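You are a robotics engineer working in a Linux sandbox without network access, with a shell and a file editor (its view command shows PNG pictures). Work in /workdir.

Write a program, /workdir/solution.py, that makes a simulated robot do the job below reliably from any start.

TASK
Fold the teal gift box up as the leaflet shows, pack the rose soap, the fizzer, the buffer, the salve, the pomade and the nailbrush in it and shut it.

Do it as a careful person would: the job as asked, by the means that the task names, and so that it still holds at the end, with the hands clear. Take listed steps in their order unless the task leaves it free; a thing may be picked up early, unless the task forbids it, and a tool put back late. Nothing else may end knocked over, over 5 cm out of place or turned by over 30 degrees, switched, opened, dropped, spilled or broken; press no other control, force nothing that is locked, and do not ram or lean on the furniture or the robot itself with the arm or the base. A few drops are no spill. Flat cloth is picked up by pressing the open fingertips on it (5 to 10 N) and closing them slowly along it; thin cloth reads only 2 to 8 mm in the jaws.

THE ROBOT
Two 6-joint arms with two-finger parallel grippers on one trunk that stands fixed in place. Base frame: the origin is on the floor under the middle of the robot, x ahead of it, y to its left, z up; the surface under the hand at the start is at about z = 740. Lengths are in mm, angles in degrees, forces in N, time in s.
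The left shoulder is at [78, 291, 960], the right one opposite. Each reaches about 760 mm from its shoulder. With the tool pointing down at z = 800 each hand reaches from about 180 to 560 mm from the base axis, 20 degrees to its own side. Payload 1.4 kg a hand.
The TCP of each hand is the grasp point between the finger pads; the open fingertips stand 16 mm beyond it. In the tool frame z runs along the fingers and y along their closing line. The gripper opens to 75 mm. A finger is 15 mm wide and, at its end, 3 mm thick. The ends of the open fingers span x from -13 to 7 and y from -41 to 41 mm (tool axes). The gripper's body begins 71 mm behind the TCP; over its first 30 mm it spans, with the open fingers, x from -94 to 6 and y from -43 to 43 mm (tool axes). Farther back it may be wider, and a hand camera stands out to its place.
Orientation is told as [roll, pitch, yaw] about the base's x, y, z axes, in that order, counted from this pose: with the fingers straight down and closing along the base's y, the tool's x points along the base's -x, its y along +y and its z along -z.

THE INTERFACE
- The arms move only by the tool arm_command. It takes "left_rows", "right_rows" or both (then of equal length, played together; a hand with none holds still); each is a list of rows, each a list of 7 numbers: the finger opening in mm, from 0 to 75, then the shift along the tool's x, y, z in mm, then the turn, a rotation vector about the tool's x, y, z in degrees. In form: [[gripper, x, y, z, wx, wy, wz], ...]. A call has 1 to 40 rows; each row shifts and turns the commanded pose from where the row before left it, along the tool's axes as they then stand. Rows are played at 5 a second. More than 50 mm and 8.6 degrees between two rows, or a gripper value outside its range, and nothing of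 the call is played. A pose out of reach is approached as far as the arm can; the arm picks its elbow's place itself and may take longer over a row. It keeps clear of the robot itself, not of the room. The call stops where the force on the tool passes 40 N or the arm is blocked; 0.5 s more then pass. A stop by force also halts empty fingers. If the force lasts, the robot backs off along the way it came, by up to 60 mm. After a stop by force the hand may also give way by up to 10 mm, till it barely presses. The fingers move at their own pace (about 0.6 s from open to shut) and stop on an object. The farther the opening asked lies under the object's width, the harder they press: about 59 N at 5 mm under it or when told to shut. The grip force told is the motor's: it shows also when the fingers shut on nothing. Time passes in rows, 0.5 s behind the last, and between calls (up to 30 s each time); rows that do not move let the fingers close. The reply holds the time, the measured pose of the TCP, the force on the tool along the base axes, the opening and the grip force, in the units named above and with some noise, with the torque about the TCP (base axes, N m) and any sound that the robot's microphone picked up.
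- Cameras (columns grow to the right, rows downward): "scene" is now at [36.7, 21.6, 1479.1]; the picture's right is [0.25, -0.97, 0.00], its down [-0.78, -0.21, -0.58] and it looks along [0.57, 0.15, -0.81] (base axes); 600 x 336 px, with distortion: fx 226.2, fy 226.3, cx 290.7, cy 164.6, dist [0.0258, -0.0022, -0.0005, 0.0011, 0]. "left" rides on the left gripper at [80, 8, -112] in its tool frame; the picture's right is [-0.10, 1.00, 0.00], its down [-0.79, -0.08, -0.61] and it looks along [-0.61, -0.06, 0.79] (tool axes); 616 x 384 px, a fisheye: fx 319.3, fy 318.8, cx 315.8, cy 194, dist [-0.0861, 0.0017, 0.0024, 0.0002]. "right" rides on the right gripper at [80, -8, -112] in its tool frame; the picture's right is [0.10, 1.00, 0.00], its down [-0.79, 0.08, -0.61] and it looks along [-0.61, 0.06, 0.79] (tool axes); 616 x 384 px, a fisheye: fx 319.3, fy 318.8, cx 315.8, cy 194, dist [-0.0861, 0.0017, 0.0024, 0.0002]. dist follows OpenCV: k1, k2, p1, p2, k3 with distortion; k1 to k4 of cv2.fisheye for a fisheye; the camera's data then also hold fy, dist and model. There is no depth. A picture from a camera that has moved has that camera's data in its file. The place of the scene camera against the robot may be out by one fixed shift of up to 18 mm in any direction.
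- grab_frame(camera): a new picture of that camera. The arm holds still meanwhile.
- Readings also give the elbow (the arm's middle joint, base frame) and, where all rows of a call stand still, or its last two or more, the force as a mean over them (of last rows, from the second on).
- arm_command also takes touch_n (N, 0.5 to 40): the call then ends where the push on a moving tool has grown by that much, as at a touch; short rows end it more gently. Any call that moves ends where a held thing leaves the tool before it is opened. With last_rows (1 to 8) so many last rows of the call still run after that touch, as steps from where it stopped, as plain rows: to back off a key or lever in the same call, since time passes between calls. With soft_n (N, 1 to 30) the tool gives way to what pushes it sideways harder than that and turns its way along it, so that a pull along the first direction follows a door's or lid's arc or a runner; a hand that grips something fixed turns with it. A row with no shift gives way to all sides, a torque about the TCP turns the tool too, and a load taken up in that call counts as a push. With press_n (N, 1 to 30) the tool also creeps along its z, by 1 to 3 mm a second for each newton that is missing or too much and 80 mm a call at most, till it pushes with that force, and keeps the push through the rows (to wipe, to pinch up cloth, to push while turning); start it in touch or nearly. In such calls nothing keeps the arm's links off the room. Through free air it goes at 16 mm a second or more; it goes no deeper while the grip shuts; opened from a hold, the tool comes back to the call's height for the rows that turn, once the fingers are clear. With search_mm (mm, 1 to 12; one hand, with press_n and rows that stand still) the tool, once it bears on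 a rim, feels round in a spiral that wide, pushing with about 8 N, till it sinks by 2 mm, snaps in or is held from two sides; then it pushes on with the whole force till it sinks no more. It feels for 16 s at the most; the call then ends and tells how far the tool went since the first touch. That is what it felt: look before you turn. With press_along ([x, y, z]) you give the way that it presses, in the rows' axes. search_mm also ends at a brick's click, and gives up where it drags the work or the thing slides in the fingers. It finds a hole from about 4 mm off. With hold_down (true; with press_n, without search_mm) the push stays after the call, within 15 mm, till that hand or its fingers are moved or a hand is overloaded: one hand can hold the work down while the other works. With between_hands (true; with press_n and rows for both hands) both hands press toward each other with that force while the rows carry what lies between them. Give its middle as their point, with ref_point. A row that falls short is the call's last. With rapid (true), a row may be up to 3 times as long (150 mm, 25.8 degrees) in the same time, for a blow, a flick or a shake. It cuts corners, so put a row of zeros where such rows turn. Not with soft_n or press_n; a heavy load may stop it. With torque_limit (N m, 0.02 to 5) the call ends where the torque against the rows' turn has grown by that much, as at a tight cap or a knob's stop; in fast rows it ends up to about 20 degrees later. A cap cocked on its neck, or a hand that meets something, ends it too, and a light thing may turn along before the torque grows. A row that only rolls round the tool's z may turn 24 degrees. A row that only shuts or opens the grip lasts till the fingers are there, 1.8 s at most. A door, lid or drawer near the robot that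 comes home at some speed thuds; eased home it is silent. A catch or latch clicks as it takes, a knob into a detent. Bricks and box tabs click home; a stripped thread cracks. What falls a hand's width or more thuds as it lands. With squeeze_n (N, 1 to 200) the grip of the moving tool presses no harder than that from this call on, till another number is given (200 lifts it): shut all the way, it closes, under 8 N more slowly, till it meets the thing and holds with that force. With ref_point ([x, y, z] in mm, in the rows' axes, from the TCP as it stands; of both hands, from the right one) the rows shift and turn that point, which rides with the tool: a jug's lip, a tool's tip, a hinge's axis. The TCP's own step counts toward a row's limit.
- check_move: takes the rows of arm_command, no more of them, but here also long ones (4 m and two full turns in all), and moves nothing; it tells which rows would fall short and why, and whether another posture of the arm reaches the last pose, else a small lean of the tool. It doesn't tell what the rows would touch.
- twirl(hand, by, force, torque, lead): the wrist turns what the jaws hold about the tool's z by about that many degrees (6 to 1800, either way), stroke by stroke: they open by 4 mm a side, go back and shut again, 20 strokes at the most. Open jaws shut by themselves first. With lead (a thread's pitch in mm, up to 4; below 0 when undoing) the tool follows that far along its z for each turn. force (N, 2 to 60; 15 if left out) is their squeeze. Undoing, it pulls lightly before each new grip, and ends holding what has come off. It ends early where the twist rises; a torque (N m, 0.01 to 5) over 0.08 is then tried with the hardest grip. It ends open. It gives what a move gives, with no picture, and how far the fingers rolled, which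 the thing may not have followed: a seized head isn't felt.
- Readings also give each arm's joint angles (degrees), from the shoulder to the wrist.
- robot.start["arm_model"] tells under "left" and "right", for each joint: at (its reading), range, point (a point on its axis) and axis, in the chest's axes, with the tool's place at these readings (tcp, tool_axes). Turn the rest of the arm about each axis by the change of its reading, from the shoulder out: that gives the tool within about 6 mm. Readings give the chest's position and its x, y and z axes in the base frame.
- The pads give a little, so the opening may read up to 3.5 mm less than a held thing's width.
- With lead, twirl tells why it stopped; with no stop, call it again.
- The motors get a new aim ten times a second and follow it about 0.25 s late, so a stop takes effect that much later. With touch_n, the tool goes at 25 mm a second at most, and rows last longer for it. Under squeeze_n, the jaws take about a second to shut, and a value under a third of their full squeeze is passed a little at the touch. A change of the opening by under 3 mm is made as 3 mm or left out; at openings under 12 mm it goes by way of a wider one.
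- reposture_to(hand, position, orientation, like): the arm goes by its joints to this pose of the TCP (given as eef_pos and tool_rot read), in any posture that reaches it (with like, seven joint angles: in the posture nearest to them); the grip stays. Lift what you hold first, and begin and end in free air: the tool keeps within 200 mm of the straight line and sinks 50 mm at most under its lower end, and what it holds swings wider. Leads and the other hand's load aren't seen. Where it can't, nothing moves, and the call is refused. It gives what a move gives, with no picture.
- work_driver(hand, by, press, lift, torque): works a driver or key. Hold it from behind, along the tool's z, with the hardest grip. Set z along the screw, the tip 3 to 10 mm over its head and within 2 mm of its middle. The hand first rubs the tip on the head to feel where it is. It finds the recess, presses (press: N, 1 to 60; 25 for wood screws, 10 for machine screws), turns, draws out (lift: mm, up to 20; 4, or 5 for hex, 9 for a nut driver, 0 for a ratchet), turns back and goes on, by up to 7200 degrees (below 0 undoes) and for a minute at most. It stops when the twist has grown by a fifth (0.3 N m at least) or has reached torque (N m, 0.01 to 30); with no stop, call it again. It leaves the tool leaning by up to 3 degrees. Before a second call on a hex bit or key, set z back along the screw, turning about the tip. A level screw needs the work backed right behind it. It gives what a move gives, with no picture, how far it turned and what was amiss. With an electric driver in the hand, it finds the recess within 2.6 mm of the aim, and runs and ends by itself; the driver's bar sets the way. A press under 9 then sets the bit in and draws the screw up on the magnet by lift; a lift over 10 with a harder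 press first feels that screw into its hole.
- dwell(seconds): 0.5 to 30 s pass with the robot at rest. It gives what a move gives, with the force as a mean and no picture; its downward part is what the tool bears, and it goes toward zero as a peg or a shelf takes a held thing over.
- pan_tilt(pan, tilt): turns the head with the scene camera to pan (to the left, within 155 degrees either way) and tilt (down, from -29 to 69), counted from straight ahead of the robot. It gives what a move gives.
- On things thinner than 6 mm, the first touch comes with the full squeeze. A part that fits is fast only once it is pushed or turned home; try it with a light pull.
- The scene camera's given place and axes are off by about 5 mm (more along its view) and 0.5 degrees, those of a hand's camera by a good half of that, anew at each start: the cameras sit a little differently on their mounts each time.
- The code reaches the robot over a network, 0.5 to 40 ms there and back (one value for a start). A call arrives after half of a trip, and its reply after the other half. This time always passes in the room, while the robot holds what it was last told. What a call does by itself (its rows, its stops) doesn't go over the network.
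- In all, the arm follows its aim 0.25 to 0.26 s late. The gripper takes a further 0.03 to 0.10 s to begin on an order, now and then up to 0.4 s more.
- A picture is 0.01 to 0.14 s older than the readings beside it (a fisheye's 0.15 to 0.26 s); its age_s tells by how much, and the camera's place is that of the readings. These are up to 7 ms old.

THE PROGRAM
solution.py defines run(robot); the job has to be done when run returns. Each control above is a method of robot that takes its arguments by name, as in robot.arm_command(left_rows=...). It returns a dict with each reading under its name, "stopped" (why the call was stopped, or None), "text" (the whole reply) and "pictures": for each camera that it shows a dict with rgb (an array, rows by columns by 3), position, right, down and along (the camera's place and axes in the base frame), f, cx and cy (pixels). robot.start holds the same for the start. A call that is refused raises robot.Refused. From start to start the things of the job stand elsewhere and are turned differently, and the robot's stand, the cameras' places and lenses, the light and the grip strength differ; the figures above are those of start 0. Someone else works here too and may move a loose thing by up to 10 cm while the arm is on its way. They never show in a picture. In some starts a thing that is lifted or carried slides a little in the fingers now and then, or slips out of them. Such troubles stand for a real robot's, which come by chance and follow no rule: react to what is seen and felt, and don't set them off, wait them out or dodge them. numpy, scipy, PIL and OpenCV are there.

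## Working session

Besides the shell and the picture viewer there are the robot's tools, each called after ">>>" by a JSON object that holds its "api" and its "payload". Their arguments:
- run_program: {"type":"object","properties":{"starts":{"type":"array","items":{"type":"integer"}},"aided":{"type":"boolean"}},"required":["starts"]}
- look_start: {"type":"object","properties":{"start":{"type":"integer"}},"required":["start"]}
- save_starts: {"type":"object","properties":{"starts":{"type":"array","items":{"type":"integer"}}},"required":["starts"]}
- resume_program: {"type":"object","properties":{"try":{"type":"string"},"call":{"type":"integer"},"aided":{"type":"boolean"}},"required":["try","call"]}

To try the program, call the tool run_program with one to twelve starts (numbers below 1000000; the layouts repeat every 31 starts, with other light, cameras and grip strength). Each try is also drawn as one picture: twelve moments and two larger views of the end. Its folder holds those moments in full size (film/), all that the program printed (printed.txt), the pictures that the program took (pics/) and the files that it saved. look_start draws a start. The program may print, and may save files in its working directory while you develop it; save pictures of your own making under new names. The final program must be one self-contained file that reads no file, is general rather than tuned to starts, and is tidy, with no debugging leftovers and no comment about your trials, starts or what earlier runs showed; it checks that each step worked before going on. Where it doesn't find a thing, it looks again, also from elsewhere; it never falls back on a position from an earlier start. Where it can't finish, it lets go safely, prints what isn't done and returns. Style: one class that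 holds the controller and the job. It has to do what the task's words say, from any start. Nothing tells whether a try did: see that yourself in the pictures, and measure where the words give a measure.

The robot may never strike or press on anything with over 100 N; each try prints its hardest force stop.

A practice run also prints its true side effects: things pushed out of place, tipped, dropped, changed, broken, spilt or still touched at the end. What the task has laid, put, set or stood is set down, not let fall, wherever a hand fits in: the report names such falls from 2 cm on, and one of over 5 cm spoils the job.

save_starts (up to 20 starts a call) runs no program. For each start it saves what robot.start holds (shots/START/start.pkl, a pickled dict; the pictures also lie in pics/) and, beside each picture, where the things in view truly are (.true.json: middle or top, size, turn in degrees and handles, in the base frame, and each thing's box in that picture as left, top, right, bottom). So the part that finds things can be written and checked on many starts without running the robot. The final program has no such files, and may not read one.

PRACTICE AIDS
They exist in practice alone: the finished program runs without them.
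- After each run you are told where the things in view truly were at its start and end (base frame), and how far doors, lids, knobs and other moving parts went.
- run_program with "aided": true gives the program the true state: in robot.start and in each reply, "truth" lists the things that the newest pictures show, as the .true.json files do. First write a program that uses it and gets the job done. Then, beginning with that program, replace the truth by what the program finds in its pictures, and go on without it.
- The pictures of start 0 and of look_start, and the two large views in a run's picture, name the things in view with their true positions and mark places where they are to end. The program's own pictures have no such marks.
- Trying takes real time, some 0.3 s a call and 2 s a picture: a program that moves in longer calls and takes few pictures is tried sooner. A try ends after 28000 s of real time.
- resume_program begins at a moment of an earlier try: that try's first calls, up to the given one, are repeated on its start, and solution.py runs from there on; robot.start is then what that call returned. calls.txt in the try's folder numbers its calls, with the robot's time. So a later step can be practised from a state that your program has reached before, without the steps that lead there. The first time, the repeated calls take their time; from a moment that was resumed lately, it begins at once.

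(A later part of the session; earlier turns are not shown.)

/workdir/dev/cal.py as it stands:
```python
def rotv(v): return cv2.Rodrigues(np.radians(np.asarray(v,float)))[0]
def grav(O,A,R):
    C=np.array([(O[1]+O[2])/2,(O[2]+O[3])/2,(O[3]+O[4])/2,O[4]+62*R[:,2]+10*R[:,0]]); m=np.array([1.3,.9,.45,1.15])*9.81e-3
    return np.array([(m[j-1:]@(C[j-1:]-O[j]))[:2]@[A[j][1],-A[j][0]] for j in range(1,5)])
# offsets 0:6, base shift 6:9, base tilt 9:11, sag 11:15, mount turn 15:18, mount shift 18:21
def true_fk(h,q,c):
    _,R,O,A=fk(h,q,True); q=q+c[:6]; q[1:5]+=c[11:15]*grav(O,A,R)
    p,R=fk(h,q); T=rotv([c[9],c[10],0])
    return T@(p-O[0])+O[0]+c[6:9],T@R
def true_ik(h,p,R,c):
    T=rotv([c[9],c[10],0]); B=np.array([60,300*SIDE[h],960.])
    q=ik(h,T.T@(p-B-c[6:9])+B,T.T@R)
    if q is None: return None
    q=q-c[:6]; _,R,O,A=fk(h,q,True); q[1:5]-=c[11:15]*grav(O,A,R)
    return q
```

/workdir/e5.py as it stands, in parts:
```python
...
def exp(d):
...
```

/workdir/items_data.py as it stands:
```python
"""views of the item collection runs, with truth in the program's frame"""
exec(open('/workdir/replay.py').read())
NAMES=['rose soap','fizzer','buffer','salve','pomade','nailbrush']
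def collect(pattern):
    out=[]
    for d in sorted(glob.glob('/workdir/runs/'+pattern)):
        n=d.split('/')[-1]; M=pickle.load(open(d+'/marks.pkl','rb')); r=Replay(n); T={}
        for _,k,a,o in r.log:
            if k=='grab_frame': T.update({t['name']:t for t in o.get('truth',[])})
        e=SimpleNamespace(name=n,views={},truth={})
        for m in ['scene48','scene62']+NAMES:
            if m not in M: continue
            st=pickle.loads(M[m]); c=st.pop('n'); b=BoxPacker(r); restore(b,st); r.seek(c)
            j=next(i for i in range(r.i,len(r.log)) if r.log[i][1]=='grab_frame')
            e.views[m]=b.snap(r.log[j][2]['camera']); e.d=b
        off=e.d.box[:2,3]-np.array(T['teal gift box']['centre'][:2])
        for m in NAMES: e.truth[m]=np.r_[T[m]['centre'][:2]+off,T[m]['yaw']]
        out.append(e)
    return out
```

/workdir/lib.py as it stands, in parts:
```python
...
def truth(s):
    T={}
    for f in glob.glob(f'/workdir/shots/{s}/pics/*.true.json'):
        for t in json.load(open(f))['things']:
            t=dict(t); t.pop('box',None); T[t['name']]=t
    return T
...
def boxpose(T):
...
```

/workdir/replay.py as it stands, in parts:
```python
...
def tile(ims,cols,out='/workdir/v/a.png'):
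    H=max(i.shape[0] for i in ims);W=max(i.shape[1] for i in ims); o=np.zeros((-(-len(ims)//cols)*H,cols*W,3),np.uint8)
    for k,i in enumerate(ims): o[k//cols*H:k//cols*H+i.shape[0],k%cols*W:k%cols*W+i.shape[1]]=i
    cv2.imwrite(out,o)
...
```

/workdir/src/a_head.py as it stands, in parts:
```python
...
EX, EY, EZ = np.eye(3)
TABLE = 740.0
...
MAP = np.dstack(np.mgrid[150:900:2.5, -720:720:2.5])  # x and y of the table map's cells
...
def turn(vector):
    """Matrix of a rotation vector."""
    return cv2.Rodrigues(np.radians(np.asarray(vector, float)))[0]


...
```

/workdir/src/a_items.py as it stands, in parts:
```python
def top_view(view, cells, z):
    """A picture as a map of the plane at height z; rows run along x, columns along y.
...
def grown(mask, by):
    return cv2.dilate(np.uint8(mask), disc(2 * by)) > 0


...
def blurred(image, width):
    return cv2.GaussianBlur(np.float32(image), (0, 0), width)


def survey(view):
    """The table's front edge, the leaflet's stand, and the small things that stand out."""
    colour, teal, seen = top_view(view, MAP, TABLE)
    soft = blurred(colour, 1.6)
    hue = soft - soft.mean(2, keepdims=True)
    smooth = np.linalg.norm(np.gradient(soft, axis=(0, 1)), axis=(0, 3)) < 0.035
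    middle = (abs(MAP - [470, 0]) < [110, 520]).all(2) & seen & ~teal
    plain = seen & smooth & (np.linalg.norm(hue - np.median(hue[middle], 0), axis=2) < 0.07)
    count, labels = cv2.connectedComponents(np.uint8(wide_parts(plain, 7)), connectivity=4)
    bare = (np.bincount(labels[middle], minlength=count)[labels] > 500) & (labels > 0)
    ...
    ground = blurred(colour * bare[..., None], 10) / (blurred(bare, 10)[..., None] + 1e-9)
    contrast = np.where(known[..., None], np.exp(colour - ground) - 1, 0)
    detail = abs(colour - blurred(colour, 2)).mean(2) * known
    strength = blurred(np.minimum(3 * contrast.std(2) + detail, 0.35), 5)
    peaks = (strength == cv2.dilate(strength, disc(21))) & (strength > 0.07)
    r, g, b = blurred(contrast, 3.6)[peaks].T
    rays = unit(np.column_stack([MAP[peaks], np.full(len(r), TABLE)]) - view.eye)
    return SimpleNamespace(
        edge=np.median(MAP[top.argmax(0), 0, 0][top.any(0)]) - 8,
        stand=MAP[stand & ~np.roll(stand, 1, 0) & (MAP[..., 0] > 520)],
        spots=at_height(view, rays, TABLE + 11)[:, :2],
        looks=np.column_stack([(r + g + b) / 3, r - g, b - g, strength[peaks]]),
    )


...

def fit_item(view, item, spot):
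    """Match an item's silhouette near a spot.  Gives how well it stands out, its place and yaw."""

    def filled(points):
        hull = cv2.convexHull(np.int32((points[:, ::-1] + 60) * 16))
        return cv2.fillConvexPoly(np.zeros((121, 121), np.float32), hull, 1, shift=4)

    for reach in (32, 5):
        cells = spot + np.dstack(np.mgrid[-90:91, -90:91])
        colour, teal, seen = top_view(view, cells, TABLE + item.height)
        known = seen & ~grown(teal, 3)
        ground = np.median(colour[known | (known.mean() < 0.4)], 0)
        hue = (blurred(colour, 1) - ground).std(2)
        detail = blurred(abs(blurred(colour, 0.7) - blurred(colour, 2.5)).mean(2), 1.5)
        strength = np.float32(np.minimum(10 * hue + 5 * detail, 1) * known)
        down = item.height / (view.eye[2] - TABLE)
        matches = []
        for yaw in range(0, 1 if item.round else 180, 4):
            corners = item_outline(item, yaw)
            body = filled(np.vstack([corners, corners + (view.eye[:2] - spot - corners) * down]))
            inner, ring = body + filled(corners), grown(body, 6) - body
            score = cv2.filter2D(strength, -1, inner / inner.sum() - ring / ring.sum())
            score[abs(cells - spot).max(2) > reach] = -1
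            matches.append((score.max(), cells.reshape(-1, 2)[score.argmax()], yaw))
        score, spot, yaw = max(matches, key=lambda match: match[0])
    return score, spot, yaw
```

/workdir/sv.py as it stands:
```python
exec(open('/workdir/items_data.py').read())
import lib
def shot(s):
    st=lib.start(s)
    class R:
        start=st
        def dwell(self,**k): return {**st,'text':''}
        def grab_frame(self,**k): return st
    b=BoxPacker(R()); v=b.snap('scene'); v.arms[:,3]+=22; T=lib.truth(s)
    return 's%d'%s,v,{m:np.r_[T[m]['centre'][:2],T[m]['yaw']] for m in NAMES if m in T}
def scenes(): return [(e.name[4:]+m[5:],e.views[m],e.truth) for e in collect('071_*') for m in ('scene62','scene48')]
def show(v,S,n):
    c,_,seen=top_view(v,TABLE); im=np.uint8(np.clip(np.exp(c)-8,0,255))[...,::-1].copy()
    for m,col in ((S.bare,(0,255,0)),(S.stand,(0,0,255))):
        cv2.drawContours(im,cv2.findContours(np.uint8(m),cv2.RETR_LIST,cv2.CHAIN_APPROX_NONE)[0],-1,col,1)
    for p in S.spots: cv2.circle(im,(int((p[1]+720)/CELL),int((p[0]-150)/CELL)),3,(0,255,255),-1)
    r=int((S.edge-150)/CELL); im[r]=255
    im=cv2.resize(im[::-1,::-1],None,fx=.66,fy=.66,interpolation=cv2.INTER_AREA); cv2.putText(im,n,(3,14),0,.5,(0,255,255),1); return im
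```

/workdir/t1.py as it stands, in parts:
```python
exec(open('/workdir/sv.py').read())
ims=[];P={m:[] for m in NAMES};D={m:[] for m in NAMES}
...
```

View /workdir/start0/pics/000_scene.png

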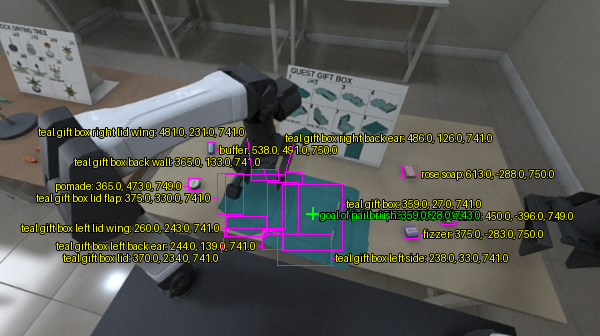

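```bash
cd /workdir && cat > t12.py <<'E'
import lib,numpy as np
N=['rose soap','fizzer','salve','buffer','pomade','nailbrush']
for s in range(31):
    T=lib.truth(s); o,y=lib.boxpose(T)
    if s+31<40: T={**lib.truth(s+31),**T}
    print('%2d box %d,%d y%d |'%(s,o[0],o[1],y),' | '.join('%s %d,%d/%d'%(n[:2],*T[n]['centre'][:2],T[n]['yaw']) if n in T else n[:2]+' -' for n in N))
E
python3 t12.py; python3 -c "
import lib;T=lib.truth(0)
for k,v in T.items():
    if 'teal gift box ' not in k: print(v)"
```

```text
 0 box 359,26 y-3 | ro 613,-288/-164 | fi 375,-283/110 | sa 450,-396/-7 | bu 538,491/-153 | po 365,473/-169 | na 549,362/-120
 1 box 439,-109 y21 | ro 479,-383/-119 | fi 624,-328/-133 | sa 380,-403/-34 | bu 427,433/53 | po 630,305/-141 | na 409,315/-110
 2 box 446,-155 y21 | ro 428,-426/95 | fi 527,-429/-99 | sa 697,-213/-26 | bu 571,340/3 | po 540,148/-155 | na 330,322/-87
 3 box 456,-38 y1 | ro 442,-327/-135 | fi 333,-246/-84 | sa 661,78/-34 | bu 387,479/117 | po 304,354/120 | na 409,345/-128
 4 box 369,-32 y6 | ro 366,-306/145 | fi 271,-266/46 | sa 535,-290/146 | bu 625,332/-147 | po 495,450/-69 | na 412,462/131
 5 box 433,-55 y-178 | ro 587,-453/-76 | fi 392,-531/71 | sa 323,-353/-65 | bu 429,189/-11 | po 256,18/12 | na 502,289/-123
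 6 box 511,-12 y38 | ro 574,-257/-83 | fi 617,-390/33 | sa 491,-360/77 | bu 708,405/-138 | po 430,360/-123 | na 607,370/-174
 7 box 453,-171 y3 | ro 469,-539/-176 | fi 365,-419/22 | sa 614,-381/98 | bu 492,322/159 | po 570,241/159 | na 403,222/-142
 8 box 360,-158 y11 | ro 417,-534/-49 | fi 476,-420/103 | sa 292,-421/-53 | bu 576,133/14 | po 491,120/1 | na 370,280/-53
 9 box 508,-152 y-9 | ro 376,-388/-158 | fi 592,-390/-36 | sa 492,-395/113 | bu 524,260/-82 | po 770,147/130 | na 405,222/69
10 box 471,-51 y-8 | ro 390,-304/-53 | fi 511,-359/-167 | sa 306,-256/145 | bu 384,385/15 | po 472,298/13 | na 600,347/-52
11 box 423,-20 y1 | ro 379,-350/11 | fi 521,-285/-5 | sa 588,-413/2 | bu 522,473/-28 | po 288,306/-44 | na 656,193/163
12 box 499,-114 y18 | ro 381,-390/-98 | fi 679,-433/132 | sa 331,-245/129 | bu 654,161/159 | po 343,252/152 | na 443,278/61
13 box 402,-71 y0 | ro 397,-323/-7 | fi 476,-370/78 | sa 366,-457/74 | bu 215,158/158 | po 260,259/91 | na 687,195/118
14 box 429,-80 y1 | ro 385,-423/63 | fi 559,-481/73 | sa 372,-505/54 | bu 626,115/73 | po 696,252/81 | na 463,329/66
15 box 507,-108 y20 | ro 477,-370/162 | fi 460,-513/-59 | sa 373,-285/79 | bu 668,202/-6 | po 461,280/-40 | na 603,295/-92
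16 box 438,64 y-13 | ro 341,-411/64 | fi 467,-256/71 | sa 639,-287/39 | bu 665,282/68 | po 704,389/-174 | na 371,442/57
17 box 460,-57 y-8 | ro 344,-332/90 | fi 609,-259/14 | sa 548,-398/-157 | bu 435,316/-31 | po - | na 309,229/114
18 box 475,-172 y16 | ro 574,-479/-62 | fi 415,-474/-132 | sa 621,-406/91 | bu 448,196/-174 | po 629,244/-170 | na 646,65/131
19 box 457,46 y-22 | ro 461,-223/-71 | fi 375,-377/-44 | sa 564,-352/-27 | bu 455,397/101 | po 366,260/-80 | na 332,400/63
20 box 438,-115 y24 | ro 334,-404/-77 | fi 428,-369/-168 | sa 296,-290/-123 | bu 549,118/8 | po 289,243/-172 | na 328,423/144
21 box 423,-57 y13 | ro 290,-409/-100 | fi 593,-316/-7 | sa 365,-339/76 | bu 432,324/82 | po 294,325/81 | na 393,405/-23
22 box 484,-42 y24 | ro 529,-315/-180 | fi 374,-251/-115 | sa 656,-262/178 | bu 338,372/32 | po 517,337/-15 | na 629,409/33
23 box 322,-18 y-17 | ro 451,-259/-160 | fi 342,-286/41 | sa 539,-29/-43 | bu 554,273/144 | po 429,356/-35 | na 518,419/-116
24 box 403,71 y-5 | ro 390,-272/-134 | fi 567,-234/-69 | sa 597,-309/41 | bu 424,445/-84 | po 527,454/-145 | na 358,488/63
25 box 445,75 y25 | ro 371,-243/20 | fi 424,-398/136 | sa 489,-169/91 | bu 530,355/-126 | po 577,507/-163 | na 753,376/85
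26 box 427,-28 y-19 | ro 345,-325/-145 | fi 366,-416/95 | sa 625,-275/-129 | bu 367,319/-167 | po 290,409/-52 | na 624,443/-140
27 box 443,-57 y-3 | ro 521,-359/127 | fi 363,-293/160 | sa 506,-479/-135 | bu 272,157/-61 | po 700,76/-127 | na 420,318/-139
28 box 504,-14 y-158 | ro 609,-392/-147 | fi 469,-455/-122 | sa 478,-344/-129 | bu 633,307/84 | po 449,242/-97 | na 456,390/-78
29 box 417,-123 y1 | ro 292,-339/51 | fi 405,-369/-40 | sa 665,-253/-148 | bu 558,159/-54 | po 323,267/-31 | na 469,305/12
30 box 328,-75 y29 | ro 327,-360/6 | fi 580,-359/-53 | sa 231,-329/-160 | bu 447,211/110 | po 405,289/28 | na 440,395/18
{'name': 'teal gift box', 'centre': [359.0, 27.0, 741.0], 'size': [193.0, 163.0, 3.0], 'yaw': -3.0, 'tilt': 0, 'foot_top_z': [740.0, 743.0]}
{'name': 'rose soap', 'centre': [613.0, -288.0, 750.0], 'size': [52.0, 34.0, 20.0], 'yaw': -164.0, 'tilt': 0, 'foot_top_z': [740.0, 760.0]}
{'name': 'fizzer', 'centre': [375.0, -283.0, 750.0], 'size': [36.0, 36.0, 20.0], 'yaw': 110.0, 'tilt': 0, 'foot_top_z': [740.0, 760.0]}
{'name': 'buffer', 'centre': [538.0, 491.0, 750.0], 'size': [56.0, 24.0, 20.0], 'yaw': -153.0, 'tilt': 0, 'foot_top_z': [740.0, 760.0]}
{'name': 'salve', 'centre': [450.0, -396.0, 749.0], 'size': [36.0, 36.0, 18.0], 'yaw': -7.0, 'tilt': 0, 'foot_top_z': [740.0, 758.0]}
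{'name': 'pomade', 'centre': [365.0, 473.0, 749.0], 'size': [42.0, 42.0, 19.0], 'yaw': -169.0, 'tilt': 0, 'foot_top_z': [740.0, 759.0]}
{'name': 'nailbrush', 'centre': [549.0, 362.0, 750.0], 'size': [60.0, 28.0, 20.0], 'yaw': -120.0, 'tilt': 0, 'foot_top_z': [740.0, 760.0]}
```

```bash
cd /workdir && python3 - <<'E'
import re
p='src/a_items.py'; s=open(p).read()
s=s.replace('''        edge=np.median''','''        room=MAP[::4, ::4][~grown(~top, 14)[::4, ::4]],
        edge=np.median''')
s=s.replace('''"""The table's front edge, the leaflet's stand, and the small things that stand out."""''','''"""The table's extent and front edge, the leaflet's stand, and small things that stand out."""''')
s=s.replace('''def fit_item(view, item, spot):''','''def item_distance(item, points):
    """How far points of the table are from an item's footprint."""
    offsets = points[..., :2] - item.spot
    if item.round:
        return np.linalg.norm(offsets, axis=-1) - item.width / 2
    local = offsets @ turn(item.yaw * EZ)[:2, :2]
    return (abs(local) - [item.length / 2, item.width / 2]).max(-1)


def fit_item(view, item, spot, others=()):''')
s=s.replace('''        hue = (blurred(colour, 1) - ground).std(2)
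''','''        for other in others:
            known &= item_distance(other, cells) > 3
        hue = (blurred(colour, 1) - ground).std(2)
''')
open(p,'w').write(s)
E
cat > t13.py <<'E'
exec(open('/workdir/sv.py').read())
ims=[]
for n,v,T in [s for s in scenes() if s[0].endswith('48')]+[shot(s) for s in (18,7,17,6,13,24)]:
    S=survey(v)
    c,_,seen=top_view(v,MAP,TABLE); im=np.uint8(np.clip(np.exp(c)-8,0,255))[...,::-1].copy()
    px=lambda p:(int((p[1]+720)/2.5),int((p[0]-150)/2.5))
    for p in S.room: cv2.circle(im,px(p),0,(0,255,0),-1)
    for p in S.stand: cv2.circle(im,px(p),1,(0,0,255),-1)
    for p in S.spots: cv2.circle(im,px(p),3,(0,255,255),-1)
    im[int((S.edge-150)/2.5)]=255
    im=cv2.resize(im[::-1,::-1],None,fx=.75,fy=.75,interpolation=cv2.INTER_AREA); cv2.putText(im,n,(3,14),0,.5,(0,255,255),1); ims.append(im)
tile(ims,3)
E
python3 t13.py
```

```text
Traceback (most recent call last):
  File "/workdir/t13.py", line 4, in <module>
    S=survey(v)
  File "<string>", line 489, in survey
RuntimeError: the table cannot be made out
```

View /workdir/v/a.png

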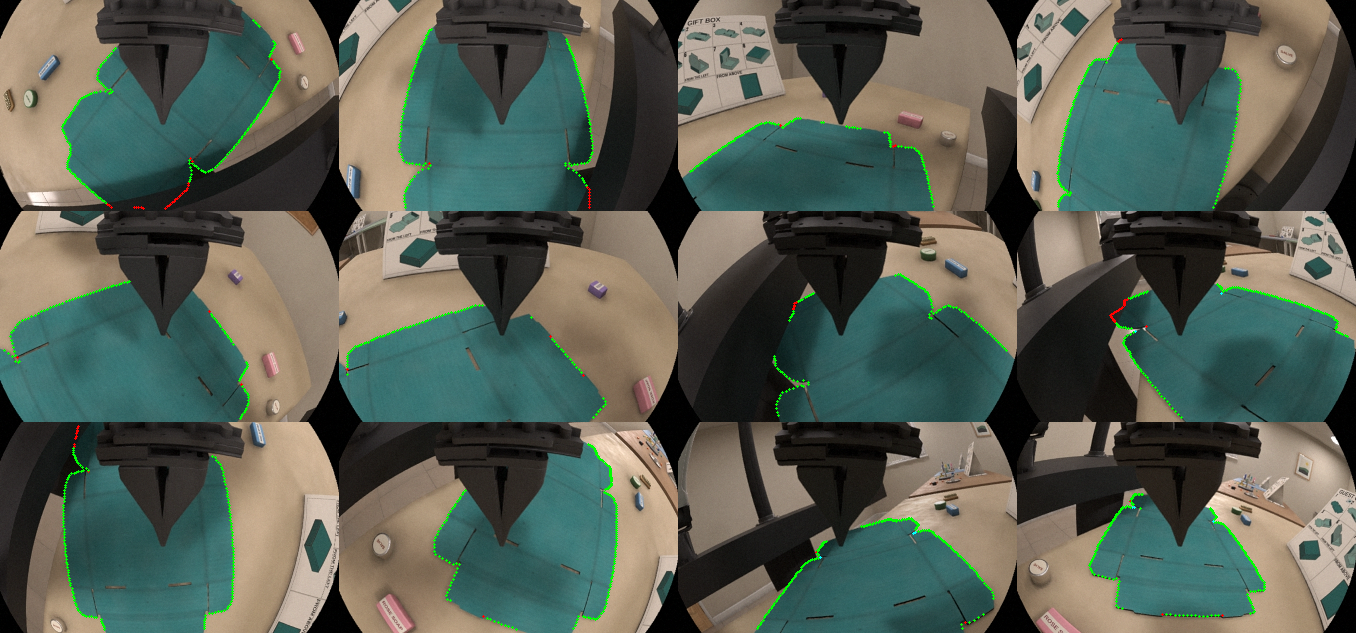

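```bash
cd /workdir && cat > t13.py <<'E'
exec(open('/workdir/sv.py').read())
ims=[]
L=[s for s in scenes() if s[0].endswith('48')]+[shot(s) for s in range(40)]
for k,(n,v,T) in enumerate(L):
    c,_,seen=top_view(v,MAP,TABLE); im=np.uint8(np.clip(np.exp(c)-8,0,255))[...,::-1].copy()
    try:
        S=survey(v); print(n,int(S.edge),len(S.room),end=' | ')
        px=lambda p:(int((p[1]+720)/2.5),int((p[0]-150)/2.5))
        for p in S.room: cv2.circle(im,px(p),0,(0,255,0),-1)
        for p in S.stand: cv2.circle(im,px(p),1,(0,0,255),-1)
        for p in S.spots: cv2.circle(im,px(p),3,(0,255,255),-1)
        im[int((S.edge-150)/2.5)]=255
        if k>5 and len(S.room)>2500: continue
    except RuntimeError: print(n,'FAIL',end=' | ')
    im=cv2.resize(im[::-1,::-1],None,fx=.75,fy=.75,interpolation=cv2.INTER_AREA); cv2.putText(im,n,(3,14),0,.5,(0,255,255),1); ims.append(im)
tile(ims[:12],3)
E
python3 t13.py
```

```text
start2348 207 8664 | start2548 287 6957 | start2748 229 7623 | start3048 207 7791 | start548 224 7777 | start948 342 6041 | s0 254 3432 | s1 287 2795 | s2 282 3716 | s3 FAIL | s4 302 3190 | s5 240 3411 | s6 337 6279 | s7 279 3391 | s8 320 4518 | s9 342 2365 | s10 289 4287 | s11 239 7248 | s12 287 229 | s13 FAIL | s14 274 6768 | s15 402 2766 | s16 297 1960 | s17 FAIL | s18 395 2702 | s19 299 3817 | s20 234 5828 | s21 FAIL | s22 284 2420 | s23 287 798 | s24 302 3368 | s25 292 6976 | s26 FAIL | s27 FAIL | s28 342 3472 | s29 209 804 | s30 214 2205 | s31 239 7536 | s32 284 82 | s33 287 3682 | s34 284 22 | s35 309 3109 | s36 FAIL | s37 334 95 | s38 315 4073 | s39 232 7508 | 
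```

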